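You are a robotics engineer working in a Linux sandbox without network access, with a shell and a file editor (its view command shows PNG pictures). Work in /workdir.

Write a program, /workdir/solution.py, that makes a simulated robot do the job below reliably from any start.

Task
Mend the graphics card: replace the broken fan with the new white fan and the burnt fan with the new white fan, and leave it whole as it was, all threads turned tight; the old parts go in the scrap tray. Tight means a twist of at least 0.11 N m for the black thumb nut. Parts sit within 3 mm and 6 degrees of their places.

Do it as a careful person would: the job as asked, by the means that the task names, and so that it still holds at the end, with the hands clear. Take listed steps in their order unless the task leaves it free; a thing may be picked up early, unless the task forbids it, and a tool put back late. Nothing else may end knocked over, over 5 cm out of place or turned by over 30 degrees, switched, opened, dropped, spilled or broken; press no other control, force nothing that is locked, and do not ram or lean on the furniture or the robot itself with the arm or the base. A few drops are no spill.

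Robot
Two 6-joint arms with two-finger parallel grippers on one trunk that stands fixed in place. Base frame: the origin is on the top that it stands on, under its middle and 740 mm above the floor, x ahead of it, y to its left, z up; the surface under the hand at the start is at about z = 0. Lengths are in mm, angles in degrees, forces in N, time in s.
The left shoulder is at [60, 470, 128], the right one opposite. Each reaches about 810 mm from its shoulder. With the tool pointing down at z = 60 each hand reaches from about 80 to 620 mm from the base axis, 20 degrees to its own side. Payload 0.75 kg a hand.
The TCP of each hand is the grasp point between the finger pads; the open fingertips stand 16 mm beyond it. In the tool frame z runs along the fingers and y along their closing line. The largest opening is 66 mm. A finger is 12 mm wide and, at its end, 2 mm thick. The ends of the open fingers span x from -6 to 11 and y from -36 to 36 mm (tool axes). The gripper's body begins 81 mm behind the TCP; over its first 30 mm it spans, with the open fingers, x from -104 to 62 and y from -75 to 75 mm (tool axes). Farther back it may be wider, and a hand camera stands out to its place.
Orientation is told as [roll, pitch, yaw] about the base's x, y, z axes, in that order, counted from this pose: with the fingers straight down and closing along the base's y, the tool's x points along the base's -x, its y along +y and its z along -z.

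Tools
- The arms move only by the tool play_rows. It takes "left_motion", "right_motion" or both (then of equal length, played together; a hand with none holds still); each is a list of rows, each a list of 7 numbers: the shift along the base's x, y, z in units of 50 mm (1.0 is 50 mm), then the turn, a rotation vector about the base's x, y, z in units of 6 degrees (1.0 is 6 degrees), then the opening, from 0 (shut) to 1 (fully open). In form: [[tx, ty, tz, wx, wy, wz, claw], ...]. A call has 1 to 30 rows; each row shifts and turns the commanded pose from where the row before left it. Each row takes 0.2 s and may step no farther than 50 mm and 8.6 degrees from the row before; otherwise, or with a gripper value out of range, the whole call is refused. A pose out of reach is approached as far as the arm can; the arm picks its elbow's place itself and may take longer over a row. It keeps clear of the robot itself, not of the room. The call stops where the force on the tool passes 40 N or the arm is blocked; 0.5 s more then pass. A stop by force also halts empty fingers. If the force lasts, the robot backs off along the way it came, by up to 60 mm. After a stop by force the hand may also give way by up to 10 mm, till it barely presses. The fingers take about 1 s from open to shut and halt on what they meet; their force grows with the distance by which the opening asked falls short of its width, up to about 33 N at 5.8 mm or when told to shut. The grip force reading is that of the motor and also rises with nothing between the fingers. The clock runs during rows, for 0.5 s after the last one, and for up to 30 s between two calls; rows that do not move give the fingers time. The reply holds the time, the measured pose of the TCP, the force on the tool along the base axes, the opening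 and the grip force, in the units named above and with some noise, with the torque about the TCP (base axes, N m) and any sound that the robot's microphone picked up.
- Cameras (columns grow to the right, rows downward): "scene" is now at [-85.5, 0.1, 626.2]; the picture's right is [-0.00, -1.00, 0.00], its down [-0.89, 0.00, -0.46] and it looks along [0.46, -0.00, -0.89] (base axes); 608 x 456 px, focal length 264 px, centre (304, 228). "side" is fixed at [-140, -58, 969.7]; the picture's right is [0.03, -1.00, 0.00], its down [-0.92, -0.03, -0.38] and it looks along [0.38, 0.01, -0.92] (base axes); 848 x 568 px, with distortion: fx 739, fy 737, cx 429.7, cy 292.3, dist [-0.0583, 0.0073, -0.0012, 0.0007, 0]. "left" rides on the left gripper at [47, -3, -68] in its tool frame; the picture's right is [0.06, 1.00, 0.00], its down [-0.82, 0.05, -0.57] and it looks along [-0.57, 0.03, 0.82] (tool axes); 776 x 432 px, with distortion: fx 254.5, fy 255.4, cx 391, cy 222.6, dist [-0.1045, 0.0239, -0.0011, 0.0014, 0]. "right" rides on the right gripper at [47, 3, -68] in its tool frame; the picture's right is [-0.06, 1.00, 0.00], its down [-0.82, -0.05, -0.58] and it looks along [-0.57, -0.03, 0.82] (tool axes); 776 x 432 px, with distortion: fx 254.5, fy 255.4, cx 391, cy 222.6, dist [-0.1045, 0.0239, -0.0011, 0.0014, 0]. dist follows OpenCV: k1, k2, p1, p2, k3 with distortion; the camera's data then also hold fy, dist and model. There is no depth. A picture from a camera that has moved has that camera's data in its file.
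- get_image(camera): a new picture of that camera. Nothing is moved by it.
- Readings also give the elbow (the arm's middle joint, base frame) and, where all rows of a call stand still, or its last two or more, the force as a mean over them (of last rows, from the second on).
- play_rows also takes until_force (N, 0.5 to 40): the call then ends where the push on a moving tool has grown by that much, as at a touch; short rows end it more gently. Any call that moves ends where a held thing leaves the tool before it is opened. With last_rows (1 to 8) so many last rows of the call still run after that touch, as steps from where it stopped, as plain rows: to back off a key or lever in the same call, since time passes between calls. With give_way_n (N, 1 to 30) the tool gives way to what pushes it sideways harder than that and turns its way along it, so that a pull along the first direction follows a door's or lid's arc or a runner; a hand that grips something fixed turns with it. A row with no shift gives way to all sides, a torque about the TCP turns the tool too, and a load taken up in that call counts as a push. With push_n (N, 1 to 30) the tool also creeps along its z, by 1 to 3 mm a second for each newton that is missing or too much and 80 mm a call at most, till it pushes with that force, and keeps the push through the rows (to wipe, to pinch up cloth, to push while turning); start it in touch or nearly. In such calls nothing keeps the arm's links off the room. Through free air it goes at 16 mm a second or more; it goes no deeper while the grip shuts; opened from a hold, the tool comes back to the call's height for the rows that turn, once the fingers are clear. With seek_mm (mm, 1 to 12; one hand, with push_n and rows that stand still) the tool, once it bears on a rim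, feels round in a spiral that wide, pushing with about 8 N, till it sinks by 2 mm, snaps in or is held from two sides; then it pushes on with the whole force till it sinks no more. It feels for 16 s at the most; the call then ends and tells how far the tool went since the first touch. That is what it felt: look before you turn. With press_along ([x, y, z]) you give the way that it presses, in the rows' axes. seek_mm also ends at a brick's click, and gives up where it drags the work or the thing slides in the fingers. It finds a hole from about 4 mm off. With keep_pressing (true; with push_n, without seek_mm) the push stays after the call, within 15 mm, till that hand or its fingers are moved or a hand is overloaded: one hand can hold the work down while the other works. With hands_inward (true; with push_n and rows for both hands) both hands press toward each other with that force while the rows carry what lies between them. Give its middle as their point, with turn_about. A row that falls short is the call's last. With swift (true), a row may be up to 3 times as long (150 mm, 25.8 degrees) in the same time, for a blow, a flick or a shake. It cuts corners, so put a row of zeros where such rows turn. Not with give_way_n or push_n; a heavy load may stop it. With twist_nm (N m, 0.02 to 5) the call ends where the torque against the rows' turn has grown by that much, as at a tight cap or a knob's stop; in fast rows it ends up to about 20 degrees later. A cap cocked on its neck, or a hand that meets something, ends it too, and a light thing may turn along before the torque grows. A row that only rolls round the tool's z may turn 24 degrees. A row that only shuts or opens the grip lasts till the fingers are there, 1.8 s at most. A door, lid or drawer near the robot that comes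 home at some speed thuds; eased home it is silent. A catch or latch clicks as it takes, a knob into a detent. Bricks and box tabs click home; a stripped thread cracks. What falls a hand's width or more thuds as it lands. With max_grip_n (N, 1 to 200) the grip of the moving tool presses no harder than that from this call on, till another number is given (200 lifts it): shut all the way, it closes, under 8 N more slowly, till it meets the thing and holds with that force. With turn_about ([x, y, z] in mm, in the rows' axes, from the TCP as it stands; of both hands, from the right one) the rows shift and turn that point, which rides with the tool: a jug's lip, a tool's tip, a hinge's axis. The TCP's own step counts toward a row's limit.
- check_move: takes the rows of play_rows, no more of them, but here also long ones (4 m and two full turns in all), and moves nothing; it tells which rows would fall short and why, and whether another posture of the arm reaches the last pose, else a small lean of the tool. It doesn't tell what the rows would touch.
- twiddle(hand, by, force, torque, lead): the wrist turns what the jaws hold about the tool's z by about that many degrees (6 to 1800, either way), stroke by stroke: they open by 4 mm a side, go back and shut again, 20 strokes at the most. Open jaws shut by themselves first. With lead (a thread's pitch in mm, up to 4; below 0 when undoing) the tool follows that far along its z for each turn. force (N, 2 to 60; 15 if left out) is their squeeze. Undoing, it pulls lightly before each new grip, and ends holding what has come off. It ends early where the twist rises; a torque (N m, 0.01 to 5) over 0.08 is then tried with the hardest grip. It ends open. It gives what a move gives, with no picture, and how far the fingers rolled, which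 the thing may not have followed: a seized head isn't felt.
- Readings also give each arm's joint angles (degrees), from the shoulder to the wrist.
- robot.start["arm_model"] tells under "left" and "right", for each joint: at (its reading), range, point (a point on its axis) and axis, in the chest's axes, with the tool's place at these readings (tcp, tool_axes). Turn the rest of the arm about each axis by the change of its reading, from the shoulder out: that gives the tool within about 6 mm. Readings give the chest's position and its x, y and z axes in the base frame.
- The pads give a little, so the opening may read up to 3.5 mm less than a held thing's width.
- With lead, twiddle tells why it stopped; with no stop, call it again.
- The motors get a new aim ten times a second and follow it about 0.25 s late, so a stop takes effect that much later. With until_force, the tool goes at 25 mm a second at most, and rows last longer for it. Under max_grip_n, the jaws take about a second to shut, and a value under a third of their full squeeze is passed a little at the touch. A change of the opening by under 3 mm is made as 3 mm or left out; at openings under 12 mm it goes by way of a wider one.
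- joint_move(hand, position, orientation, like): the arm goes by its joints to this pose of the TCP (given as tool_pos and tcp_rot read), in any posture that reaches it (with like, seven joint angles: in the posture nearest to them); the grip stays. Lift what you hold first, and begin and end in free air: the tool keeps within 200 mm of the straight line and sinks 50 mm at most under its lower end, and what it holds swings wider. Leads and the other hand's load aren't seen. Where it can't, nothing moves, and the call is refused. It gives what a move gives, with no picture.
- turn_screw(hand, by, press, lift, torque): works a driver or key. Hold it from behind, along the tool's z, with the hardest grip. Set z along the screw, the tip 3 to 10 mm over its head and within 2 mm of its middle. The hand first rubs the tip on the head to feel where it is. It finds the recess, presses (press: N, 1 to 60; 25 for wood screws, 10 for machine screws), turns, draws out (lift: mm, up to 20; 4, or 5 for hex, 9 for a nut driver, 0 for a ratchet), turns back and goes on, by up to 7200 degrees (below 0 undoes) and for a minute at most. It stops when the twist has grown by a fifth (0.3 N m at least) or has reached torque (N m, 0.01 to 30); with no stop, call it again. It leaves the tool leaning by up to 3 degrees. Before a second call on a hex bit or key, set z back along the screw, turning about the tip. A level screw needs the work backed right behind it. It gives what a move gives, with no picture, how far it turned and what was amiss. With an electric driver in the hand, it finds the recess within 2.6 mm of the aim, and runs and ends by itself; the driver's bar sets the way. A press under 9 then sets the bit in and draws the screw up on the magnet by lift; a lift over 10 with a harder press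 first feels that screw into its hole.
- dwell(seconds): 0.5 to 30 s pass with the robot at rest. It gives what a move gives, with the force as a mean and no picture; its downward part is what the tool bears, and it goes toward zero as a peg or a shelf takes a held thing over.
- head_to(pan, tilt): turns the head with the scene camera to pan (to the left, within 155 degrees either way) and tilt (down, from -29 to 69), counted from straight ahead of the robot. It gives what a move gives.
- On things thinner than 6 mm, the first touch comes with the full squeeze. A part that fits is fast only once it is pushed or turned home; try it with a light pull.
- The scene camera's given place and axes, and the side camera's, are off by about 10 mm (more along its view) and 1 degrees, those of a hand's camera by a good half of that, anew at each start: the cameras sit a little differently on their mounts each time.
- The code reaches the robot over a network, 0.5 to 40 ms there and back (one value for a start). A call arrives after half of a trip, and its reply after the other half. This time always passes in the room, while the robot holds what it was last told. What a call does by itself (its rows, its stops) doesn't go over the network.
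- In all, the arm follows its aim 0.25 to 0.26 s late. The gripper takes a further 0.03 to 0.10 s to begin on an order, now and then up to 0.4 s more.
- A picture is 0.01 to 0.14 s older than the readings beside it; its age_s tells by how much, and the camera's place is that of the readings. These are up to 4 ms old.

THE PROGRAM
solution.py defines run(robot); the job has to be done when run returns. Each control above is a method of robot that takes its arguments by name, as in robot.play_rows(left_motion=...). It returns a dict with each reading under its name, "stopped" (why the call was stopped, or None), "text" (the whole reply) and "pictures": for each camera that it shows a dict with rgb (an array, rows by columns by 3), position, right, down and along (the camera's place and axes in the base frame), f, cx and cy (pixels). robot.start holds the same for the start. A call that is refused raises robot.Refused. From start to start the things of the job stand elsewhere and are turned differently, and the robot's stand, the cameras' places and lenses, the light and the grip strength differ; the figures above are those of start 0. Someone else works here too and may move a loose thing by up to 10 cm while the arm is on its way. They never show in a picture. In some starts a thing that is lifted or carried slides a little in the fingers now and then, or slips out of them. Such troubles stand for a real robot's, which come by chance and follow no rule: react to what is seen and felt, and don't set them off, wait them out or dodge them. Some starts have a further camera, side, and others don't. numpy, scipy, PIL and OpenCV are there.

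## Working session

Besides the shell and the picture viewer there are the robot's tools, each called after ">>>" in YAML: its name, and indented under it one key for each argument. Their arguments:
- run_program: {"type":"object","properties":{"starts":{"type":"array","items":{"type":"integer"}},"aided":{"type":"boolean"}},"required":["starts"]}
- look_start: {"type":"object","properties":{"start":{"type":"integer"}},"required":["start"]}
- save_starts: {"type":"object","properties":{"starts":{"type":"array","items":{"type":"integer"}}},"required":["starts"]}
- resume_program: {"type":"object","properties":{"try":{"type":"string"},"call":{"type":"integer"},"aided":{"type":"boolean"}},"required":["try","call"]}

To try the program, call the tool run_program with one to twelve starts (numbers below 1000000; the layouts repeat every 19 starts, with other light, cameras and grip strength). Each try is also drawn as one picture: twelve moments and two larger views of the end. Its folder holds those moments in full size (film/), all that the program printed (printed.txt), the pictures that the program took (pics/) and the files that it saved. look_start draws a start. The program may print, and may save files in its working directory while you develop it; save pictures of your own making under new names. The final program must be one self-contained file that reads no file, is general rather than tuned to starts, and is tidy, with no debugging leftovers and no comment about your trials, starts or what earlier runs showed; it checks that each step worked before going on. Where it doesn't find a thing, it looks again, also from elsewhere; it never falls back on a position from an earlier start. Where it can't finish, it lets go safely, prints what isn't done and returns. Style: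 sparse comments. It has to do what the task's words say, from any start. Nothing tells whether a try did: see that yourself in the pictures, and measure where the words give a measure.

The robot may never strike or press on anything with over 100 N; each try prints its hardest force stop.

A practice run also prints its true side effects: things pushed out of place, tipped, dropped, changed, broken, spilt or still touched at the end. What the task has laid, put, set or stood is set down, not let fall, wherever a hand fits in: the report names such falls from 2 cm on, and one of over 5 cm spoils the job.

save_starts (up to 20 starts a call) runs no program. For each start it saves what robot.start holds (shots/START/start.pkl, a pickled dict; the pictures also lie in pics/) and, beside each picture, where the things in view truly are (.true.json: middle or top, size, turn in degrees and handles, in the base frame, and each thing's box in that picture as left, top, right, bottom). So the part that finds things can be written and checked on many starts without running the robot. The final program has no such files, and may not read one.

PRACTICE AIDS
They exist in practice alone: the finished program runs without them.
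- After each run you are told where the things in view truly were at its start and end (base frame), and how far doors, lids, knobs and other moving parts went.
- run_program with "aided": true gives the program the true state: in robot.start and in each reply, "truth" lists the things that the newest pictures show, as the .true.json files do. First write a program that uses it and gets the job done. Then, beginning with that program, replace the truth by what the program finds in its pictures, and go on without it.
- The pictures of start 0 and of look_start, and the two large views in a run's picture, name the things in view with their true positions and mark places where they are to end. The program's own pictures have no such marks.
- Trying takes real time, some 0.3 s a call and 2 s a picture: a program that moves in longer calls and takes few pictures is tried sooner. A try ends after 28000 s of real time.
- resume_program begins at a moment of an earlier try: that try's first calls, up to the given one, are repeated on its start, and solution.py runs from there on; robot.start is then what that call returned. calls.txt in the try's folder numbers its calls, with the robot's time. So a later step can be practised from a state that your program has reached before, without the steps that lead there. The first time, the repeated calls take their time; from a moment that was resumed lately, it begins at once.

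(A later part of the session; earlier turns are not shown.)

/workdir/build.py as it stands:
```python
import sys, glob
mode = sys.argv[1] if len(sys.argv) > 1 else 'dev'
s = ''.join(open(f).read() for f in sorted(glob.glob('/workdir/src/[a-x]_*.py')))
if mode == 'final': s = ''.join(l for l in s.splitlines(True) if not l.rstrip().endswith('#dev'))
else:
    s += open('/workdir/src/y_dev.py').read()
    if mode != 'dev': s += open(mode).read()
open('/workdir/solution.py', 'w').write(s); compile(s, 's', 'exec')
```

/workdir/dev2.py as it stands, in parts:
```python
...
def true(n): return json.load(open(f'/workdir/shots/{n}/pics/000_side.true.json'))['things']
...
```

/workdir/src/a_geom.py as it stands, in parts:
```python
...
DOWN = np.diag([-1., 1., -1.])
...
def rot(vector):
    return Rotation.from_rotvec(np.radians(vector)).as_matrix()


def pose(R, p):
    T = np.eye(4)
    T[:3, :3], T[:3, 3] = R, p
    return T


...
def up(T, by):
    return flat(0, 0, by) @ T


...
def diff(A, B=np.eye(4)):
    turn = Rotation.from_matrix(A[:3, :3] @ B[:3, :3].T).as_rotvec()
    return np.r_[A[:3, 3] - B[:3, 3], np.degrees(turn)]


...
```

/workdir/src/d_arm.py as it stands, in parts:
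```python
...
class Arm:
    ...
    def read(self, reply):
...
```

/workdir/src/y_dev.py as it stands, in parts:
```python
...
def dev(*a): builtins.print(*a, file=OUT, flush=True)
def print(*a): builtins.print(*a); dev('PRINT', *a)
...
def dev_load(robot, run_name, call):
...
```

```bash
cd /workdir && cat > exp.py <<'EOF'


def main(robot):
    job, name, args = dev_load(robot, '030_start8', 290)
    arm = job.arms[0]
    def check(T):
        rows, C = [], arm.command
        for G in (up(T, 150), T):
            rows.append((diff(G, C) / [50, 50, 50, 6, 6, 6]).tolist() + [.9]); C = G
        return robot.check_move(left_motion=rows)
    texts = {}
    for b in (-25, 10):
      for z in (22, 60):
        for rel in (0, -45, -90, 45, 90):
            line_ = []
            for r in (100, 130, 160, 190, 220):
                for pitch in (0, 8, 16, 24, 32):
                    p = arm.shoulder * [1, 1, 0] + rot([0, 0, b]) @ [r, 0, z]
                    T = pose(rot([0, 0, b]) @ rot([0, pitch, 0]) @ rot([0, 0, rel]) @ DOWN, p)
                    R = check(T); t = R['text']
                    texts.setdefault(''.join(c for c in t if not c.isdigit())[:90], (r, z, rel, pitch, t[:400], list(R.keys())))
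                    if 'short' not in t.split('\n')[0] or 'no row' in t: break
                else: pitch = 99
                line_.append(pitch)
            dev('bearing', b, 'z', z, 'rel', rel, line_)
    for v in texts.values(): dev(v)
EOF
python3 build.py exp.py
```

```text
(no output)
```

>>> resume_program:
  try: "030_start8"
  call: 290
  aided: true

```text
start 8: the program ran to its end; ended at 397 s after 276 calls; force stops 0; side effects: none; picture: runs/034_start8/film.png
truly, at the start (base frame, mm): clamped graphics card middle [223.0, 162.0, 36.0], turned -81.0 degrees; white fan middle [239.0, 488.0, 10.0], turned -27.0 degrees; white fan middle [223.0, 162.0, 54.0], turned -81.0 degrees; white fan middle [226.0, 404.0, 10.0], turned -90.0 degrees; red shroud middle [223.0, 162.0, 59.0], turned -81.0 degrees; black thumb nut middle [208.0, 260.0, 72.0], turned -81.0 degrees; black thumb nut middle [238.0, 64.0, 72.0], turned -81.0 degrees; broken fan middle [214.0, 219.0, 54.0], turned -81.0 degrees; burnt fan middle [232.0, 105.0, 54.0], turned -81.0 degrees; vga scrap top [249.0, -144.0, 4.0], turned -79.0 degrees; yellow cloth middle [293.0, -487.0, 18.0], its own corners [[178.0, -502.0, 2.0], [280.0, -482.0, 1.0], [345.0, -409.0, 6.0], [255.0, -539.0, 2.0]], 22% lying open; graphics card leaflet middle [488.0, 141.0, 133.0], turned -102.0 degrees; spares tray middle [226.0, 446.0, 6.0], turned -90.0 degrees; scrap tray middle [249.0, -144.0, 14.0], turned -79.0 degrees
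truly, at the end (base frame, mm): clamped graphics card middle [222.0, 162.0, 36.0], turned -81.0 degrees; white fan middle [214.0, 220.0, 54.0], turned -81.0 degrees; white fan middle [222.0, 162.0, 54.0], turned -81.0 degrees; white fan middle [227.0, 404.0, 10.0], turned -91.0 degrees; red shroud middle [81.0, 180.0, 5.0], turned -81.0 degrees; black thumb nut middle [-6.0, 170.0, 9.0], turned -53.0 degrees; black thumb nut middle [157.0, -23.0, 9.0], turned -14.0 degrees; broken fan middle [249.0, -124.0, 10.0], turned -79.0 degrees; burnt fan middle [255.0, -181.0, 10.0], turned -79.0 degrees; vga scrap top [249.0, -144.0, 4.0], turned -79.0 degrees; scrap tray middle [249.0, -144.0, 14.0], turned -79.0 degrees; spares tray middle [227.0, 446.0, 6.0], turned -91.0 degrees; yellow cloth middle [293.0, -487.0, 18.0], its own corners [[178.0, -502.0, 2.0], [280.0, -482.0, 1.0], [345.0, -409.0, 6.0], [255.0, -539.0, 2.0]], 22% lying open; graphics card leaflet middle [488.0, 141.0, 133.0], turned -102.0 degrees; orange staff t-shirt middle [327.0, 797.0, 48.0], its own corners (two of the hem, then the upper outer ends) [[336.0, 703.0, 8.0], [308.0, 807.0, 6.0], [457.0, 717.0, 16.0], [268.0, 728.0, 5.0]], the middle of its top edge [360.0, 908.0, 8.0], 12% lying open; wash basket middle [350.0, 805.0, 35.0], turned -90.0 degrees
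```

```bash
cd /workdir && cut -c1-600 runs/034_start8/dev.txt | head -40
```

```text
bearing -25 z 22 rel 0 [99, 16, 0, 0, 0]
bearing -25 z 22 rel -45 [99, 99, 16, 0, 0]
bearing -25 z 22 rel -90 [99, 99, 24, 0, 0]
bearing -25 z 22 rel 45 [99, 99, 16, 0, 0]
bearing -25 z 22 rel 90 [99, 99, 24, 0, 0]
bearing -25 z 60 rel 0 [99, 0, 0, 0, 0]
bearing -25 z 60 rel -45 [99, 99, 8, 0, 0]
bearing -25 z 60 rel -90 [99, 99, 8, 0, 0]
bearing -25 z 60 rel 45 [99, 99, 0, 0, 0]
bearing -25 z 60 rel 90 [99, 99, 16, 0, 0]
bearing 10 z 22 rel 0 [99, 16, 0, 0, 0]
bearing 10 z 22 rel -45 [99, 99, 8, 0, 0]
bearing 10 z 22 rel -90 [99, 99, 24, 0, 0]
bearing 10 z 22 rel 45 [99, 99, 24, 0, 0]
bearing 10 z 22 rel 90 [99, 99, 16, 0, 0]
bearing 10 z 60 rel 0 [99, 8, 0, 0, 0]
bearing 10 z 60 rel -45 [99, 99, 0, 0, 0]
bearing 10 z 60 rel -90 [99, 99, 16, 0, 0]
bearing 10 z 60 rel 45 [99, 99, 8, 0, 0]
bearing 10 z 60 rel 90 [99, 99, 8, 0, 0]
(100, 22, 0, 0, "left hand would fall short: row 2 (row 2: the arm would meet the robot's body; short by 83.0 mm and 0.0 degrees; no clear posture reaches the last pose from here)", ['stopped', 'text', 'left hand would fall short', 'truth', 'pictures'])
(130, 22, 0, 16, 'every row is in reach', ['stopped', 'text', 'every row is in reach', 'truth', 'pictures'])
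```

```bash
cd /workdir && for s in 5 6 8 18; do awk '/^STEP/{if(s)print s; s=""} /twist/{s=s" "$2":"$3} END{print s}' runs/030_start$s/dev.txt | cut -c1-330; done; for s in 1 4 16; do awk '/^STEP/{if(s)print s; s=""} /twist/{s=s" "$2":"$3} END{print s}' runs/028_start$s/printed.txt | cut -c1-330; done; grep -h "inspect" runs/030*/dev.txt | sed 's/[][]/ /g' | awk '{n=NF; x=$(n-7); z=$(n-5); p=$(n-3); if (x*x>4 || z*z>4 || p*p>4 || $n<.75) print}' | sed 's/  */ /g'
```

```text
 2190:0.24 2195:0.27
 2150:0.09 2155:0.12 2160:0.16 2165:0.21
 2150:0.08 2170:0.3 2175:0.36
 2150:0.27 2155:0.36
 2170:0.08 2175:0.08 2180:0.17 2185:0.24
 2330:0.2 2335:0.21
 2170:0.08 2175:0.14 2180:0.22
 2130:0.19 2135:0.23
 2210:0.25 2215:0.29
 2130:0.09 2135:0.1 2140:0.2 2145:0.26
 2170:0.21 2175:0.27
 2150:0.15 2155:0.17 2160:0.23
 2170:0.16 2175:0.21
 2130:0.08 2150:0.31 2155:0.33
 inspect new fan 0.32 0.03 3.54 -0.01 -0.18 -0.02 31 0.78
 inspect broken fan 0. 0. 0. 0. 0. 0. 0 0.0
 inspect broken fan 0. 0. 0. 0. 0. 0. 0 0.0
 inspect broken fan 0. 0. 0. 0. 0. 0. 0 0.0
 inspect broken fan 0. 0. 0. 0. 0. 0. 0 0.0
 inspect broken fan 0.91 0.27 2.18 -0.01 -7.48 -0.12 15 0.38
```

```bash
cd /workdir && cp -r src src_030 && grep -h twist runs/030*/dev.txt | awk '{print $4}' | sort | uniq -c | tr '\n' ' '; python3 - <<'EOF'
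exec(open('/workdir/dev2.py').read())
for t in true(8): print(t['name'], t.get('size'), t.get('centre'))
EOF
```

```text
      2 0.08       8 0.09      10 0.1       2 0.11 clamped graphics card [290.0, 120.0, 72.0] [223.0, 162.0, 36.0]
white fan [50.0, 50.0, 12.0] [239.0, 488.0, 10.0]
white fan [50.0, 50.0, 12.0] [223.0, 162.0, 54.0]
white fan [50.0, 50.0, 12.0] [226.0, 404.0, 10.0]
red shroud [216.0, 58.0, 9.0] [223.0, 162.0, 59.0]
black thumb nut [18.0, 18.0, 18.0] [208.0, 260.0, 72.0]
black thumb nut [18.0, 18.0, 18.0] [238.0, 64.0, 72.0]
broken fan [50.0, 50.0, 12.0] [214.0, 219.0, 54.0]
burnt fan [50.0, 50.0, 12.0] [232.0, 105.0, 54.0]
vga scrap [158.0, 98.0] None
yellow cloth None [293.0, -487.0, 18.0]
graphics card leaflet [420.0, 193.0, 265.0] [488.0, 141.0, 133.0]
spares tray [170.0, 100.0, 12.0] [226.0, 446.0, 6.0]
scrap tray [170.0, 110.0, 28.0] [249.0, -144.0, 14.0]
```

```bash
cd /workdir && wc -l src/*.py && cat src/a_geom.py src/b_vision.py
```

```text
   94 src/a_geom.py
  176 src/b_vision.py
  158 src/c_things.py
  369 src/d_arm.py
  503 src/e_job.py
   61 src/y_dev.py
 1361 total
"""Mends the graphics card: nuts and shroud off, two fans swapped, shroud and nuts on again.

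Lengths are in mm and angles in degrees. A thing's frame lies in the middle of its underside.
"""
import contextlib
import itertools

import cv2
import numpy as np
from scipy import linalg, ndimage
from scipy.spatial.transform import Rotation

DOWN = np.diag([-1., 1., -1.])
JOINTS = [0, 1, 3, 4, 5, 6]
WRIST = np.arange(6) > 2
TIP = 15.
HAND = 200.
REACH = 582.
TRAVEL_Z = 130.
SEATS = (-58, 0, 58)
STUDS = (-99, 99)
SEAT_Z, SHROUD_Z, NUT_Z, THREAD_Z = 48., 54., 63., 68.4


class Trouble(Exception):
    """A step did not work out."""


# ---------------------------------------------------------------- geometry

def rot(vector):
    return Rotation.from_rotvec(np.radians(vector)).as_matrix()


def pose(R, p):
    T = np.eye(4)
    T[:3, :3], T[:3, 3] = R, p
    return T


def inv(T):
    return pose(T[:3, :3].T, -T[:3, :3].T @ T[:3, 3])


def apply(T, points):
    return np.asarray(points, float) @ T[:3, :3].T + T[:3, 3]


def twist(x):
    return pose(rot(x[3:]), x[:3])


def flat(x, y, z=0., yaw=0.):
    return twist([x, y, z, 0, 0, yaw])


def up(T, by):
    return flat(0, 0, by) @ T


def down(p, yaw=0., pitch=0.):
    return pose(rot([0, 0, yaw]) @ rot([0, pitch, 0]) @ DOWN, p)


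def diff(A, B=np.eye(4)):
    turn = Rotation.from_matrix(A[:3, :3] @ B[:3, :3].T).as_rotvec()
    return np.r_[A[:3, 3] - B[:3, 3], np.degrees(turn)]


def heading(T):
    return np.degrees(np.arctan2(-T[0, 1], T[1, 1]))


def slant(T):
    return np.degrees(np.arccos(min(1., abs(T[2, 2]))))


def level(T):
    return flat(*T[:3, 3], heading(T))


def apart(A, B):
    return np.hypot(*(A - B)[:2, 3])


def wrap(angle, period=360.):
    return (angle + period / 2) % period - period / 2


def box(x, y, half_x, half_y):
    """Signed distance from a rectangle."""
    return np.maximum(abs(x) - half_x, abs(y) - half_y)


# ---------------------------------------------------------------- pictures

def sample(image, uv, border=cv2.BORDER_REPLICATE):
    uv = np.clip(uv, -1e4, 1e4).astype(np.float32)
    return cv2.remap(image, uv[..., 0], uv[..., 1], cv2.INTER_LINEAR, borderMode=border)


def ramp(x, low, high):
    return np.clip((x - low) / (high - low), 0, 1)


def redness(rgb):
    r, g, b = np.moveaxis(rgb, -1, 0)
    return ramp((r - g - 1.5 * abs(g - b)) / (r + g + b + 30), .02, .12)


def blueness(rgb):
    return (rgb[..., 2] - rgb[..., 0]) / (rgb.sum(-1) + 30)


def brightness(rgb):
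    return np.log(rgb.max(-1) + 15)


def dotness(rgb, step):
    """Small bright spots with dark all round: the screws in a fan's corners."""
    light = cv2.GaussianBlur(np.log(rgb.mean(-1) + 15), (0, 0), .5 / step)
    a = np.arange(-np.ceil(4 / step), np.ceil(4 / step) + 1) * step
    circle = abs(np.hypot(*np.meshgrid(a, a)) - 3.3) < step / 2
    return ramp(light - cv2.dilate(light, circle.astype(np.uint8)), 0, .25)


class View:
    def __init__(self, picture):
        self.rgb = np.asarray(picture['rgb'], np.float32)
        self.f = np.array([picture['f'], picture.get('fy', picture['f'])], float)
        self.c = np.array([picture['cx'], picture['cy']], float)
        self.dist = np.array(picture.get('dist', np.zeros(5)), float)
        axes = np.array([picture['right'], picture['down'], picture['along']]).T
        self.T = pose(Rotation.from_matrix(axes).as_matrix(), picture['position'])
        self.free = np.ones(self.rgb.shape[:2], np.float32)

    def project(self, P):
        z = np.maximum(P[..., 2], 1e-3)
        x, y = P[..., 0] / z, P[..., 1] / z
        k1, k2, p1, p2, k3 = self.dist
        r2 = np.minimum(x * x + y * y, 9)
        d = 1 + r2 * (k1 + r2 * (k2 + r2 * k3))
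        return self.c + self.f * np.stack([x * d + 2 * p1 * x * y + p2 * (r2 + 2 * x * x),
                                           y * d + p1 * (r2 + 2 * y * y) + 2 * p2 * x * y], -1)

    def read(self, X, x, y, z):
        """Colours at points of the frame X, and whether they are in sight."""
        P = apply(X, np.stack(np.broadcast_arrays(x, y, z), -1))
        uv = self.project(P)
        return sample(self.rgb, uv), (sample(self.free, uv, cv2.BORDER_CONSTANT) > .99) & (P[..., 2] > 10)

    def hide(self, outline):
        mask = np.zeros(self.free.shape, np.uint8)
        cv2.fillPoly(mask, [np.round(np.clip(outline, -3000, 3000)).astype(np.int32)], 1)
        self.free[cv2.dilate(mask, np.ones((7, 7), np.uint8)) > 0] = 0

    def normals(self, X, E):
        P = apply(X, E[:, :3])
        uv = self.project(P)
        along = self.project(P + .2 * E[:, 3:6] @ X[:3, :3].T) - uv
        along /= np.linalg.norm(along, axis=1)[:, None] + 1e-9
        across = along[:, ::-1] * [1, -1]
        outward = self.project(P + .2 * E[:, 6:9] @ X[:3, :3].T) - uv
        return uv, across * np.where((across * outward).sum(1) < 0, -1, 1)[:, None], along


# Edge points are rows of place, direction and outward normal.

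def line(a, b, normal, step=3.):
    a, b = np.array(a, float), np.array(b, float)
    length = np.linalg.norm(b - a)
    n = max(1, round(length / step))
    places = a + (np.arange(n)[:, None] + .5) / n * (b - a)
    return np.hstack([places, np.tile((b - a) / length, (n, 1)), np.tile(normal, (n, 1))])


def ring(centre, radius, sign=1, n=36):
    a = np.arange(n) * 2 * np.pi / n
    out = np.c_[np.cos(a), np.sin(a), 0 * a]
    return np.hstack([centre + radius * out, np.cross([0, 0, 1], out), sign * out])


def moved(T, E):
    return np.hstack([apply(T, E[:, :3]), E[:, 3:6] @ T[:3, :3].T, E[:, 6:] @ T[:3, :3].T])


def facing(X, E):
    return ((inv(X)[:3, 3] - E[:, :3]) * E[:, 6:]).sum(1)


def silhouette(X, half_x, half_y, top, corner):
    """Outline of a box: its top edges, and its bottom edges on the sides that face the camera."""
    x, y = half_x - corner, half_y - corner
    E = np.vstack([line([-x, s * half_y, top], [x, s * half_y, top], [0, s, 0]) for s in (-1, 1)]
                  + [line([s * half_x, -y, top], [s * half_x, y, top], [s, 0, 0]) for s in (-1, 1)])
    E[facing(X, E) > 0, 2] = 0
    return E


def steepest(channel, uv, across, along, reach):
    """Offset and slope of the steepest fall of the channel along each normal."""
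    d = np.arange(-reach - 1.5, reach + 1.51, .5)
    profile = sum(sample(channel, uv[:, None] + d[:, None] * across[:, None] + k * along[:, None]) for k in (-1, 0, 1))
    slope = -ndimage.gaussian_filter1d(profile, 1.5, axis=1, order=1, mode='nearest') * 2 / 3
    score = slope * np.exp(-.5 * (d / (reach + 1)) ** 2)
    score[:, 1:-1] *= (slope[:, 1:-1] >= slope[:, 2:]) & (slope[:, 1:-1] >= slope[:, :-2])
    k, i = np.arange(len(uv)), score[:, 2:-2].argmax(1) + 2
    a, b, c = slope[k, i - 1], slope[k, i], slope[k, i + 1]
    return d[i] + .25 * np.clip((a - c) / np.minimum(a - 2 * b + c, -1e-6), -1, 1), b * (score[k, i] > 0)


def fit(view, place, edges, P, reaches, x):
    """Fits the model's pose in the camera, place(x), to the picture from x on; the prior is 0 with covariance P.

    Returns x, its covariance, the number of edge points found and their share of those in sight.
    """
    prior = np.linalg.inv(P)
    for reach in reaches:
        X = place(x)
        parts, in_sight = [], 0
        for channel, E in edges(view, X):
            uv, across, along = view.normals(X, E)
            seen = view.read(X, *E[None, :, :3].transpose(2, 0, 1))[1][0]
            d, slope = steepest(channel, uv, across, along, reach)
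            parts.append(np.hstack([E[:, :3], uv + across * d[:, None], across])[seen & (slope > 2.5)])
            in_sight += seen.sum()
        points, found, across = np.hsplit(np.vstack(parts), [3, 5])
        if len(points) < 8:
            return x, P, 0, 0.

        def residual(x):
            return ((view.project(apply(place(x), points)) - found) * across).sum(1)

        r = residual(x)
        J = np.array([(residual(x + d) - r) * 100 for d in np.eye(len(x)) * .01]).T
        dx = np.zeros(len(x))
        for scale in np.geomspace(max(reach / 2, .6), max(reach / 8, .5), 6):
            w = (1 + ((r + J @ dx) / scale) ** 2) ** -1.5 / max(.8, reach / 3) ** 2
            H = J.T @ (w[:, None] * J) + prior
            dx = -np.linalg.solve(H, J.T @ (w * r) + prior @ x)
        x = x + dx
    good = int((abs(residual(x)) < 1).sum())
    return x, np.linalg.inv(H), good, good / in_sight


def match(view, X, pattern, span, turns, step):
    """Slides and turns a pattern in the frame X; returns its best places as (score, pose in that frame)."""
    top, radius, evidence, template = pattern
    k, n = int(np.ceil(radius / step)), int(span / step)
    grid = np.arange(-n - k, n + k + 1) * step
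    rgb, seen = view.read(X, grid[:, None], grid, top)
    seen = seen.astype(np.float32)
    shown = evidence(rgb, step).astype(np.float32) * seen
    x, y = np.meshgrid(grid[n:-n], grid[n:-n], indexing='ij')
    scores = []
    for turn in np.radians(turns):
        weights = template(x * np.cos(turn) + y * np.sin(turn), y * np.cos(turn) - x * np.sin(turn))
        score = 0
        for sign in (1, -1):
            mask = (weights * sign > 0).astype(np.float32)
            if mask.any():
                total, share = (cv2.matchTemplate(m, mask / mask.sum(), cv2.TM_CCORR) for m in (shown, seen))
                score = score + np.where(share > .25, sign * total / np.maximum(share, .25), -9) - .15 * (1 - share)
        scores.append(score)
    best, turn = np.max(scores, 0), np.asarray(turns)[np.argmax(scores, 0)]
    peaks = np.argwhere((best == ndimage.maximum_filter(best, k | 1)) & (best > 0))
    found = [(best[i, j], flat((i - n) * step, (j - n) * step, 0, turn[i, j])) for i, j in peaks]
    return sorted(found, key=lambda item: -item[0])
```

```bash
cd /workdir && cat src/c_things.py
```

```text
# ---------------------------------------------------------------- the things

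def band(distance, inner, outer):
    """Template: 1 inside a shape and -1 in a band round it."""
    return 1. * (distance < 0) - ((distance > inner) & (distance < outer))


def screw_edges(view, fans):
    E = np.vstack([ring([x, y, 12], 1.9, 1, 10) for x in (-20.5, 20.5) for y in (-20.5, 20.5)])
    return view.rgb.mean(2), np.vstack([moved(T, E) for T in fans])


def screw_template(x, y):
    return 1. * (np.hypot(abs(x) - 20.5, abs(y) - 20.5) < 1.2)


class Thing:
    """near and far: patterns for a hand's camera and the head's, as (height, radius, evidence, template)."""
    period, step, turn_step, turn_limit = 180, 2., 2, 25
    spread = (20, 20, 1.5, .3, .3, 10)
    reaches = (12, 8, 5, 3, 2)
    least, likeness = 50, .55
    play, reaches_held, least_held = (3, .5, 3, .7, 5, .7), (10, 6, 3, 2), 40
    pad, room = 3, 14

    def __init__(self, name, T=None, seat=None):
        self.name, self.T, self.seat, self.fallen = name, T, seat, False

    @property
    def far(self):
        return self.near

    def turns(self, limit):
        n = int(min(limit, self.period / 2) / self.turn_step)
        return np.arange(-n, n + 1) * self.turn_step

    def grip(self, yaw, pitch=0):
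        """The tool's pose in the thing's frame when it holds the thing."""
        return down([0, 0, self.grip_z + abs(pitch) / 25], yaw, pitch) @ flat(-self.pad, 0, -TIP)


class Shroud(Thing):
    size, width, grip_z = (108, 29, 9), 58, 1.8
    near = (9, 125, lambda rgb, step: redness(rgb),
            lambda x, y: band(np.maximum(box(x, y, 107, 28), 23 - np.hypot(np.minimum(abs(x), abs(abs(x) - 58)), y)), 3, 12))

    def edges(self, view, X):
        E = np.vstack([line([s * 108, a, 9], [s * 108, a + 13, 9], [s, 0, 0]) for s in (-1, 1) for a in (-25, 12)]
                      + [ring([x, 0, 9], 22, -1) for x in SEATS])
        sides = silhouette(X, 108, 29, 9, 4)
        red = view.rgb @ np.float32([1, -.5, -.5])
        return [(red, np.vstack([sides[sides[:, 7] != 0], E[facing(X, E) < 3]]))]


class Card(Thing):
    """The card in its clamp, seen by its shroud or, when that is off, by the fans in their seats."""
    size = (145, 60, 81)
    spread = (20, 20, .1, .03, .03, 10)

    def __init__(self):
        super().__init__('graphics card')
        self.covered = True
        self.fans = {x: flat(x, 0, SEAT_Z) for x in SEATS}

    step = property(lambda self: 2. if self.covered else .8)
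    turn_step = property(lambda self: 2 if self.covered else 1)
    reaches = property(lambda self: (16, 10, 6, 3, 2) if self.covered else (4, 3, 2, 2))
    least = property(lambda self: 50 if self.covered else 30)
    likeness = property(lambda self: .55 if self.covered else .8)

    @property
    def near(self):
        if self.covered:
            return (NUT_Z,) + Shroud.near[1:]
        return SEAT_Z + 12, 86, dotness, lambda x, y: sum(screw_template(x - seat, y) for seat in self.fans)

    @property
    def far(self):
        if self.covered:
            return self.near
        return (SEAT_Z, 140, lambda rgb, step: ramp(-blueness(rgb), -.1, -.02) - redness(rgb),
                lambda x, y: band(box(x, y, 105, 26), 16, 30))

    def edges(self, view, X):
        if self.covered:
            lift = flat(0, 0, SHROUD_Z)
            return [(channel, moved(lift, E)) for channel, E in Shroud.edges(self, view, X @ lift)]
        side = line([-2.4, 5, 60], [2.4, 5, 60], [0, 1, 0], 1.2)
        E = np.vstack([moved(flat(x, 0, 0, a), side) for x in STUDS for a in range(0, 360, 60)])
        brass = view.rgb @ np.float32([.5, .5, -1])
        return [screw_edges(view, self.fans.values()), (brass, E[facing(X, E) < 0])]


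class Fan(Thing):
    size, width, grip_z = (25, 25, 12), 50, 3.5
    period, step, turn_step, turn_limit = 90, .7, 3, 45
    spread = (20, 20, 4, 1.5, 1.5, 10)
    reaches = (4, 3, 2, 2)
    least = 24
    reaches_held, least_held = (8, 5, 3, 2), 18
    near = (12, 32, dotness, screw_template)

    def __init__(self, name, new, seat=None):
        super().__init__(name, seat=seat)
        self.new, self.likeness = new, .6 if new else .4

    @property
    def far(self):
        if self.new:
            return 12, 30, lambda rgb, step: np.log(rgb.min(-1) + 15) / 1.5, lambda x, y: band(np.hypot(x, y) - 13, 9, 14)
        return 8, 46, lambda rgb, step: -brightness(rgb), lambda x, y: band(np.hypot(x, y) - 27, 10, 18) * (np.hypot(x, y) > 12)

    def edges(self, view, X):
        return [screw_edges(view, [np.eye(4)])]


def around(view, X, radii, z):
    a = np.radians(np.arange(0, 360, 5.))
    r = np.array(radii, float)[:, None]
    return (a,) + view.read(X, r * np.cos(a), r * np.sin(a), z)


def hub_colour(view, X):
    return np.median(around(view, X, [7.5], 11.5)[1][0], 0)


def blade_phase(view, X):
    """Direction of one of the seven blades, in the fan's frame."""
    a, rgb, _ = around(view, X, [13, 15, 17, 19], 7)
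    light = np.clip(rgb.mean(-1) / np.percentile(rgb.mean(-1), 50), 0, 1).mean(0)
    return np.degrees(np.angle((light * np.exp(7j * a)).sum())) / 7


class Nut(Thing):
    size, width, grip_z = (9, 9, 18), 18, 6.5
    period, step, pad, room = 0, 1., 0, 13
    turned = 0
    spread = (20, 20, 2, .05, .05, .05)
    reaches = (5, 3, 2, 2)
    least, likeness = 18, .85
    play, reaches_held, least_held = (2, .3, 2, .3, .5, .3), (8, 5, 3, 2), 8
    near = (13, 22, lambda rgb, step: -brightness(rgb), lambda x, y: band(np.hypot(x, y) - 8, 6, 12))

    def edges(self, view, X):
        rings = np.array([ring([0, 0, z], r) for r, z in ((8.8, 18), (8.8, 6), (7, 0))])
        eye = inv(X)[:3, 3]
        out = ((rings[..., :2] - eye[:2]) * rings[..., 6:8]).sum(-1) / (eye[2] - rings[..., 2])
        return [(-view.rgb.max(2), rings[out.argmax(0), np.arange(rings.shape[1])])]


class Tray(Thing):
    size = (85, 55, 28)
    near = (14, 122, lambda rgb, step: redness(rgb), lambda x, y: band(box(x, y, 82, 52), 8, 20))

    def edges(self, view, X):
        return [(view.rgb @ np.float32([1, -.5, -.5]), silhouette(X, *self.size, 8))]
```

```bash
cd /workdir && cat src/d_arm.py
```

```text
# ---------------------------------------------------------------- the arms

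def finger_edges(width):
    E = np.vstack([line([8.54, 2.16, 14], [15.74, 18, -22], [1, 0, .5], 1.6),
                   line([6.5, .04, 15.12], [.5, -.06, 14.9], [0, -.2, 1], .75),
                   line([-2.23, .15, 13], [-23.28, 6.02, -45], [-1, 0, 0], 2)])
    E[:, 1] += width / 2
    return np.vstack([E, E * np.tile([1, -1, 1], 3)])


def camera_mount(view, given, width):
    """The hand camera's true pose in the tool's frame, from the fingers in its picture."""
    E, light = finger_edges(width), view.rgb.max(2)
    soft = cv2.GaussianBlur(np.clip(light, 40, 100), (0, 0), 2)
    across = view.normals(inv(given), E)[1]
    shifts = np.array(list(itertools.product(range(-12, 13), range(-12, 13), range(-20, 21, 2))))
    uv = view.project(apply(inv(given), E[:, :3]) - shifts[:, None])
    best = shifts[(sample(soft, uv + 3 * across) - sample(soft, uv - 3 * across)).mean(1).argmax()]
    x, _, _, share = fit(view, lambda x: inv(given @ twist(x)), lambda *_: [(-light, E)],
                         np.diag([6, 6, 10, .75, .75, .75]) ** 2, (6, 3, 2, 2), np.r_[best, 0, 0, 0])
    return given @ twist(x), share


def about_pads(x):
    return flat(0, 0, 10) @ twist(x) @ flat(0, 0, -10)


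def polyline(points):
    return np.vstack([np.linspace(a, b, 8) for a, b in zip(points, points[1:])])


class Chain:
    """An arm's kinematics."""

    def __init__(self, start, hand):
        model, chest = start['arm_model'][hand], np.array(start['chest position'])
        self.zero = np.array(model['at'])[JOINTS]
        self.points = np.array(model['point'])[JOINTS] + chest
        self.axes = np.array(model['axis'])[JOINTS]
        self.axes /= np.linalg.norm(self.axes, axis=1)[:, None]
        self.tool = pose(Rotation.from_matrix(np.array(model['tool_axes']).T).as_matrix(), model['tcp'] + chest)

    def links(self, q):
        turns = [pose(R, p - R @ p) for p, R in zip(self.points, rot(self.axes * (q - self.zero)[:, None]))]
        return np.array(list(itertools.accumulate(turns, np.matmul)))

    def fk(self, q):
        return self.links(q)[-1] @ self.tool

    def jacobian(self, q, ahead=0.):
        links = self.links(q)
        axes = np.einsum('nij,nj->ni', links[:, :3, :3], self.axes)
        points = np.einsum('nij,nj->ni', links[:, :3, :3], self.points) + links[:, :3, 3]
        point = apply(links[-1] @ self.tool, [0, 0, ahead])
        return np.vstack([np.radians(np.cross(axes, point - points)).T, axes.T])

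    def ik(self, T, q):
        for _ in range(60):
            step = np.linalg.solve(self.jacobian(q), diff(T, self.fk(q)))
            q = q + step / max(1, abs(step).max() / 12)
            if abs(step).max() < 1e-3:
                return q
        raise Trouble('a pose is out of reach')


class Arm:
    """Moves one arm in true poses.

    The joints' offsets from their readings are estimated from the pictures, together with the pose of the
    thing looked at. Their sag and friction are learned as the arm moves, and the aim leads them by that much.
    """
    FRICTION = np.array([.36, .68, .35, .06, .06, .4])
    SCATTER = np.array([.1, .12, .18, .08, .08, .15])

    def __init__(self, robot, hand):
        self.robot, self.hand = robot, hand
        self.chain = Chain(robot.start, hand)
        self.shoulder = self.chain.points[1]
        self.read(robot.start)
        self.command, self.aim, self.opening = self.reading, self.q, 1.
        self.drag = np.c_[np.zeros(6), self.FRICTION]
        self.drag_P = np.array([np.diag(s) ** 2 for s in zip([.15, .4, .3, .1, .1, .15], [.1, .2, .1, 0, 0, .12])])
        self.offsets, self.q_seen = np.zeros(6), self.q
        self.P = np.diag([1, 1.5, 1.5, 2.5, 2.5, 3] + [0] * 6) ** 2
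        self.subject = self.held = self.hold = self.view = None
        self.in_step = False
        self.given_mount = self.mount = inv(self.reading) @ View(robot.start['pictures'][hand]).T
        self.clockwise = -np.sign(self.chain.jacobian(self.q)[5, 5])

    def read(self, reply):
        self.position, self.angles = reply[self.hand + '_tool_pos'], reply[self.hand + '_tcp_rot']
        self.joints = reply[self.hand + '_joint angles']
        self.reading = pose(Rotation.from_euler('xyz', self.angles, degrees=True).as_matrix() @ DOWN, self.position)
        self.q = self.chain.ik(self.reading, np.array(self.joints)[JOINTS])
        self.width = reply[self.hand + '_grip_width']
        self.torque = -np.dot(reply[self.hand + '_moment'], self.reading[:3, 2])
        self.r = reply  #dev

    def at(self):
        return self.chain.fk(self.q + self.offsets)

    # Reach

    def stretch(self, T):
        return np.linalg.norm(apply(T, [0, 0, -HAND]) - self.shoulder)

    def outward(self, T):
        way = (T[:3, 3] - self.shoulder) * [1, 1, 0]
        return way / np.linalg.norm(way)

    def bearing(self, T):
        return np.degrees(np.arctan2(*self.outward(T)[1::-1]))

    def handy_yaw(self, T, period):
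        """Of the frame's like turns, the one that twists the wrist least."""
        twisted = heading(T) - self.bearing(T)
        return wrap(twisted, period) - twisted

    def within_reach(self, T):
        axis = np.cross(self.outward(T), [0, 0, 1])
        leaned = (pose(rot(axis * angle) @ T[:3, :3], T[:3, 3]) for angle in range(60))
        return next((L for L in leaned if self.stretch(L) <= REACH + 4), T)

    # Commands

    def sync(self):
        """Makes the commanded pose known again, as it is not at first or after a stop."""
        self.command, self.aim = self.reading, self.q
        self.read(self.robot.joint_move(hand=self.hand, position=self.position, orientation=self.angles, like=self.joints))
        self.in_step = True

    def play(self, aims, opening=None):
        self.opening = self.opening if opening is None else opening
        rows, start = [], self.q
        for aim in aims:
            step = diff(self.chain.fk(aim), self.command)
            most = 8.2 if (aim - self.aim)[:5].any() else 23.6
            n = int(max(np.linalg.norm(step[:3]) / 48, np.linalg.norm(step[3:]) / most)) + 1
            rows += [(step / n / [50, 50, 50, 6, 6, 6]).tolist() + [float(self.opening)]] * n
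            self.command, self.aim = self.chain.fk(aim), aim
        stopped = None
        while rows and not stopped:
            reply = self.robot.play_rows(**{self.hand + '_motion': rows[:30]})
            self.read(reply)
            rows, stopped = rows[30:], reply['stopped']
            dev_reply(self, reply)  #dev
        self.drag_P[:, 0, 0] += (.006 * abs(self.q - start)[:5].max()) ** 2
        if stopped:
            self.command, self.aim, self.in_step = self.reading, self.q, False
        if self.held and self.width < self.held.width - 5:
            lost, self.held = self.held, None
            lost.T = level(self.at() @ self.hold)
            lost.fallen = True
            raise Trouble(f'the {lost.name} slipped out of the fingers')
        if stopped:
            raise Trouble(stopped)

    def lead(self, q, way=0):
        sag = self.chain.jacobian(q)[2] * [0, .11, .14, 0, 0, 0]
        return sag + self.drag[:, 0] + way * self.drag[:, 1]

    def learn(self, way, freed=False):
        miss = self.aim - self.q - self.lead(self.q, way)
        if not self.in_step or abs(miss).max() > 2:
            return
        for j in np.flatnonzero((abs(way) > .99) | WRIST & freed):
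            h, P = np.array([1, way[j]]), self.drag_P[j]
            P[0, 0] += (.3 * self.SCATTER[j]) ** 2
            gain = P @ h / (h @ P @ h + self.SCATTER[j] ** 2)
            self.drag[j] += gain * miss[j]
            P -= np.outer(gain, h @ P)

    def grip(self, opening):
        self.play([self.aim], opening)

    def relax(self):
        self.play([self.q + self.lead(self.q)])

    def roll(self, by):
        self.play(np.linspace(self.aim, self.aim + [0, 0, 0, 0, 0, by * self.clockwise], int(abs(by) / 23.5) + 2)[1:])

    def roll_to(self, angle):
        self.roll(angle - self.aim[5] * self.clockwise)

    def move(self, *goals, step=35., opening=None):
        """Straight lines through free air; the last joint takes its own way so that it stays in range."""
        q, aims, arm = self.q + self.offsets, [], np.array([1, 1, 1, 1, 1, 0])
        for goal in goals:
            end = self.chain.ik(goal, q)
            end[5] = np.clip(wrap(end[5]), -172, 172)
            start, spin = self.chain.fk(q * arm), np.array([q[5], end[5]])
            d = diff(self.chain.fk(end * arm), start)
            turn = d[3:] + [0, 0, self.clockwise * (spin[0] - spin[1])]
            n = int(max(np.linalg.norm(d[:3]) / step, np.linalg.norm(turn) / 7.5)) + 1
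            for s in np.arange(1, n + 1) / n:
                p = self.chain.ik(pose(rot(d[3:] * s) @ start[:3, :3], start[:3, 3] + d[:3] * s), q * arm)
                p[5] += spin @ [1 - s, s]
                way, q = np.clip((p - q) / .05, -1, 1), p
                aims.append(q - self.offsets + self.lead(q - self.offsets, way))
        self.play(aims + aims[-1:], opening)
        self.learn(way)

    def travel(self, T, opening=None):
        here, goals = self.at(), [T]
        if apart(here, T) > 25 or np.linalg.norm(diff(here, T)[3:]) > 20:
            goals = [up(P, TRAVEL_Z - P[2, 3]) for P in (here, T) if P[2, 3] < TRAVEL_Z] + goals
        self.move(*map(self.within_reach, goals), opening=opening)

    # Fine moves

    def nudge(self, dq, rows=2, shake=False):
        """A small step of the joints; a shake of the last one frees the wrist, which then needs no lead."""
        sticky = ~(WRIST & shake)
        way = np.sign(dq) * (abs(dq) > [.01, .01, .01, .02, .02, .15]) * sticky
        half = self.drag[:, 1] / 2
        resting = np.clip(self.aim - self.q - self.lead(self.q), -half, half) * (way == 0) * sticky
        aims = self.q + self.lead(self.q + dq, way) + resting + np.outer(np.linspace(0, 1, rows) if rows > 2 else (1, 1), dq)
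        aims[0, 5] += 1.5 * shake
        self.play(aims)
        return way

    def settle(self, T, side=.6, height=1., tilt=1., yaw=.5):
        """Brings the fingertips to the pose, leaving as many of the sticky joints alone as it can."""
        weights, tips = np.array([20, 20, 1 / height, 1 / tilt, 1 / tilt, 10]), flat(0, 0, TIP)
        for attempt in range(12):
            miss, J = diff(T @ tips, self.at() @ tips), self.chain.jacobian(self.q + self.offsets, TIP)
            for large in ([], [1], [0], [2], [0, 1], [1, 2], [0, 2], [0, 1, 2]):
                used, dq = large + [3, 4, 5], np.zeros(6)
                dq[used] = np.linalg.lstsq(weights[:, None] * J[:, used], weights * miss, rcond=None)[0]
                left = miss - J @ dq
                if max(abs(left[2]) / height, np.hypot(*left[3:5]) / tilt) < 1 + (attempt / 7) ** 2 and np.hypot(*left[:2]) < .1:
                    break
            if not large and np.hypot(*miss[:2]) < side and abs(miss[5]) < yaw:
                break
            if abs(dq).max() > 4:
                self.move(T, step=15)
            else:
                q0 = self.q  #dev
                self.learn(self.nudge(dq, shake=True), freed=True)
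                if VERBOSE: dev('      nudge', miss, dq, self.q - q0 - dq)  #dev
        dev('   settle', attempt, -diff(T @ tips, self.at() @ tips))  #dev
        if np.linalg.norm(diff(T @ tips, self.at() @ tips)[:3]) > 4:
            raise Trouble('the hand does not get to its place')

    def plumb(self, q):
        """Joint step that lowers the fingertips straight by 1 mm, with the shoulder and the wrist alone."""
        dq, used = np.zeros(6), [1, 3, 4, 5]
        dq[used] = np.linalg.solve(self.chain.jacobian(q, TIP)[np.ix_([0, 1, 2, 5], used)], [0, 0, -1, 0])
        return dq

    def above(self, T, by):
        """The pose from which sinking by that much leads to T."""
        q = self.chain.ik(T, self.q)
        return self.chain.fk(q - by * self.plumb(q - by / 2 * self.plumb(q)))

    def sink(self, by):
        """Returns the share of the way that the hand went."""
        q, before = self.q + self.offsets, apply(self.at(), [0, 0, TIP])[2]
        self.nudge(by * self.plumb(q + by / 2 * self.plumb(q)), 2 + int(abs(by) / 3))
        return (before - apply(self.at(), [0, 0, TIP])[2]) / by

    def give(self):
        """The way down that one degree of the shoulder makes: a measure for light pushes."""
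        return 1 / abs(self.plumb(self.q)[1])

    def touch_down(self, limit):
        floor = self.at()[2, 3] - limit
        while self.sink(self.give()) > .65:
            if self.at()[2, 3] < floor:
                raise Trouble('nothing bears the part')

    def lean(self, shift, press, turn=0.):
        """The wrist urges the fingertips sideways while the shoulder bears down."""
        J, dq = self.chain.jacobian(self.q + self.offsets, TIP), np.zeros(6)
        dq[1] = -press / J[2, 1]
        dq[3:] = np.linalg.solve(J[[0, 1, 5], 3:], [shift[0], shift[1], turn])
        way = np.sign(dq) * [0, 1, 0, 1, 1, turn != 0] + [0, 0, .4 * np.sign(dq[1]), 0, 0, 0]
        self.play(np.linspace(self.aim, self.q + self.lead(self.q, way) + dq, 4)[1:])

    def lift(self, by):
        goal = self.at()[2, 3] + by
        for _ in range(5):
            if self.at()[2, 3] < goal - 3:
                self.sink(self.at()[2, 3] - goal)

    # Holding

    def grasp(self, thing, grip):
        """Shuts the fingers on a thing; grip is the pose meant for the tool in the thing's frame."""
        self.grip(0)
        self.subject = None
        if abs(self.width + 1.5 - thing.width) > 2.5:
            raise Trouble(f'the fingers did not close on the {thing.name}')
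        self.held, self.hold = thing, twist(diff(inv(self.at()) @ thing.T @ grip) * [1, 0, 1, 0, 1, 0]) @ inv(grip)

    def release(self, room):
        self.relax()
        thing, self.held, self.subject = self.held, None, None
        thing.T = self.at() @ self.hold
        self.grip(min(1, (thing.width + room) / 66))

    def carried(self):
        return self.at() @ self.hold

    # Seeing

    def snap(self):
        picture = self.robot.get_image(camera=self.hand)['pictures'][self.hand]
        dev_picture(self, picture)  #dev
        return View(picture)

    def picture(self, with_load=False):
        view, to_camera = self.snap(), inv(self.mount)
        rim = polyline(np.array([[-30, 8, -62], [-1.5, 0, 15], [8.4, 0, 15.2], [8.4, 1.8, 15.2], [18.5, 24, -36],
                                 [22, 45, -45], [20, 70, -60]]) + [0, self.width / 2, 0])
        for side in (1, -1):
            uv = view.project(apply(to_camera, rim * [1, side, 1]))
            far = uv[-1, 0] + side * 600
            view.hide(np.vstack([uv, [far, uv[-1, 1]], [far, 900], [uv[0, 0], 900]]))
        if self.held and not with_load:
            loop = polyline(np.array([[1, 1, 0], [1, -1, 0], [-1, -1, 0], [-1, 1, 0], [1, 1, 0]]))
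            for z in (0, .5, 1):
                view.hide(view.project(apply(to_camera @ self.hold, (loop + [0, 0, z]) * self.held.size)))
        return view

    def calibrate(self):
        self.mount, share = camera_mount(self.snap(), self.given_mount, self.width)
        dev('   mount', self.hand, diff(inv(self.given_mount) @ self.mount), share)  #dev
        return share > .6

    def seen(self, T):
        return inv(self.at() @ self.mount) @ T

    def look(self, thing, span=40, allowed=lambda T: True):
        """Finds a thing near its last known place; corrects its pose and the joints' offsets."""
        self.view = view = self.picture()
        way = abs(self.q - self.q_seen)[:5].max()
        drift = np.r_[np.array([.06, .06, .06, .15, .15]) + .01 * way, .05 + .001 * way, .1, .1, 0, 0, 0, .02]
        found = match(view, self.seen(thing.T), thing.near, span, thing.turns(thing.turn_limit), thing.step)
        for score, D in [item for item in found if item[0] > .45 and allowed(thing.T @ item[1])][:3]:
            T, x, P = thing.T, np.r_[np.zeros(6), diff(D)], self.P + np.diag(drift ** 2)
            if thing is not self.subject or apart(D, np.eye(4)) > 8 or abs(heading(D)) > 5:
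                T, x, P = level(T @ D), np.zeros(12), linalg.block_diag(P[:6, :6], np.diag(thing.spread) ** 2)

            def place(x):
                return inv(self.chain.fk(self.q + self.offsets + x[:6]) @ self.mount) @ T @ twist(x[6:])

            x, P, count, share = fit(view, place, thing.edges, P, thing.reaches, x)
            dev_look(self, thing, score, D, count, share, x, T @ twist(x[6:]))  #dev
            if count >= thing.least and share > .7:
                self.offsets, thing.T = self.offsets + x[:6], T @ twist(x[6:])
                self.P, self.subject, self.q_seen = P, thing, self.q
                return True
        dev('   NOT SEEN', thing.name, [(round(float(s), 2), diff(D)[[0, 1, 5]]) for s, D in found[:3]])  #dev
        return False

    def inspect(self):
        """Measures how the held thing sits in the fingers."""
        thing, view = self.held, self.picture(with_load=True)
        starts = [np.array([dx, 0, dz, 0, 0, 0.]) for dx in (0, -3, 3) for dz in (0, 4)]
        fits = [fit(view, lambda x: inv(self.mount) @ about_pads(x) @ self.hold, thing.edges,
                    np.diag(thing.play) ** 2, thing.reaches_held, x) for x in starts]
        x, _, count, share = max(fits, key=lambda result: result[2] * result[3] - np.linalg.norm(result[0]))
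        dev('   inspect', thing.name, x, count, round(share, 2))  #dev
        if count >= thing.least_held and share > .6:
            self.hold = about_pads(x) @ self.hold
        return count >= thing.least_held and share > .6
```

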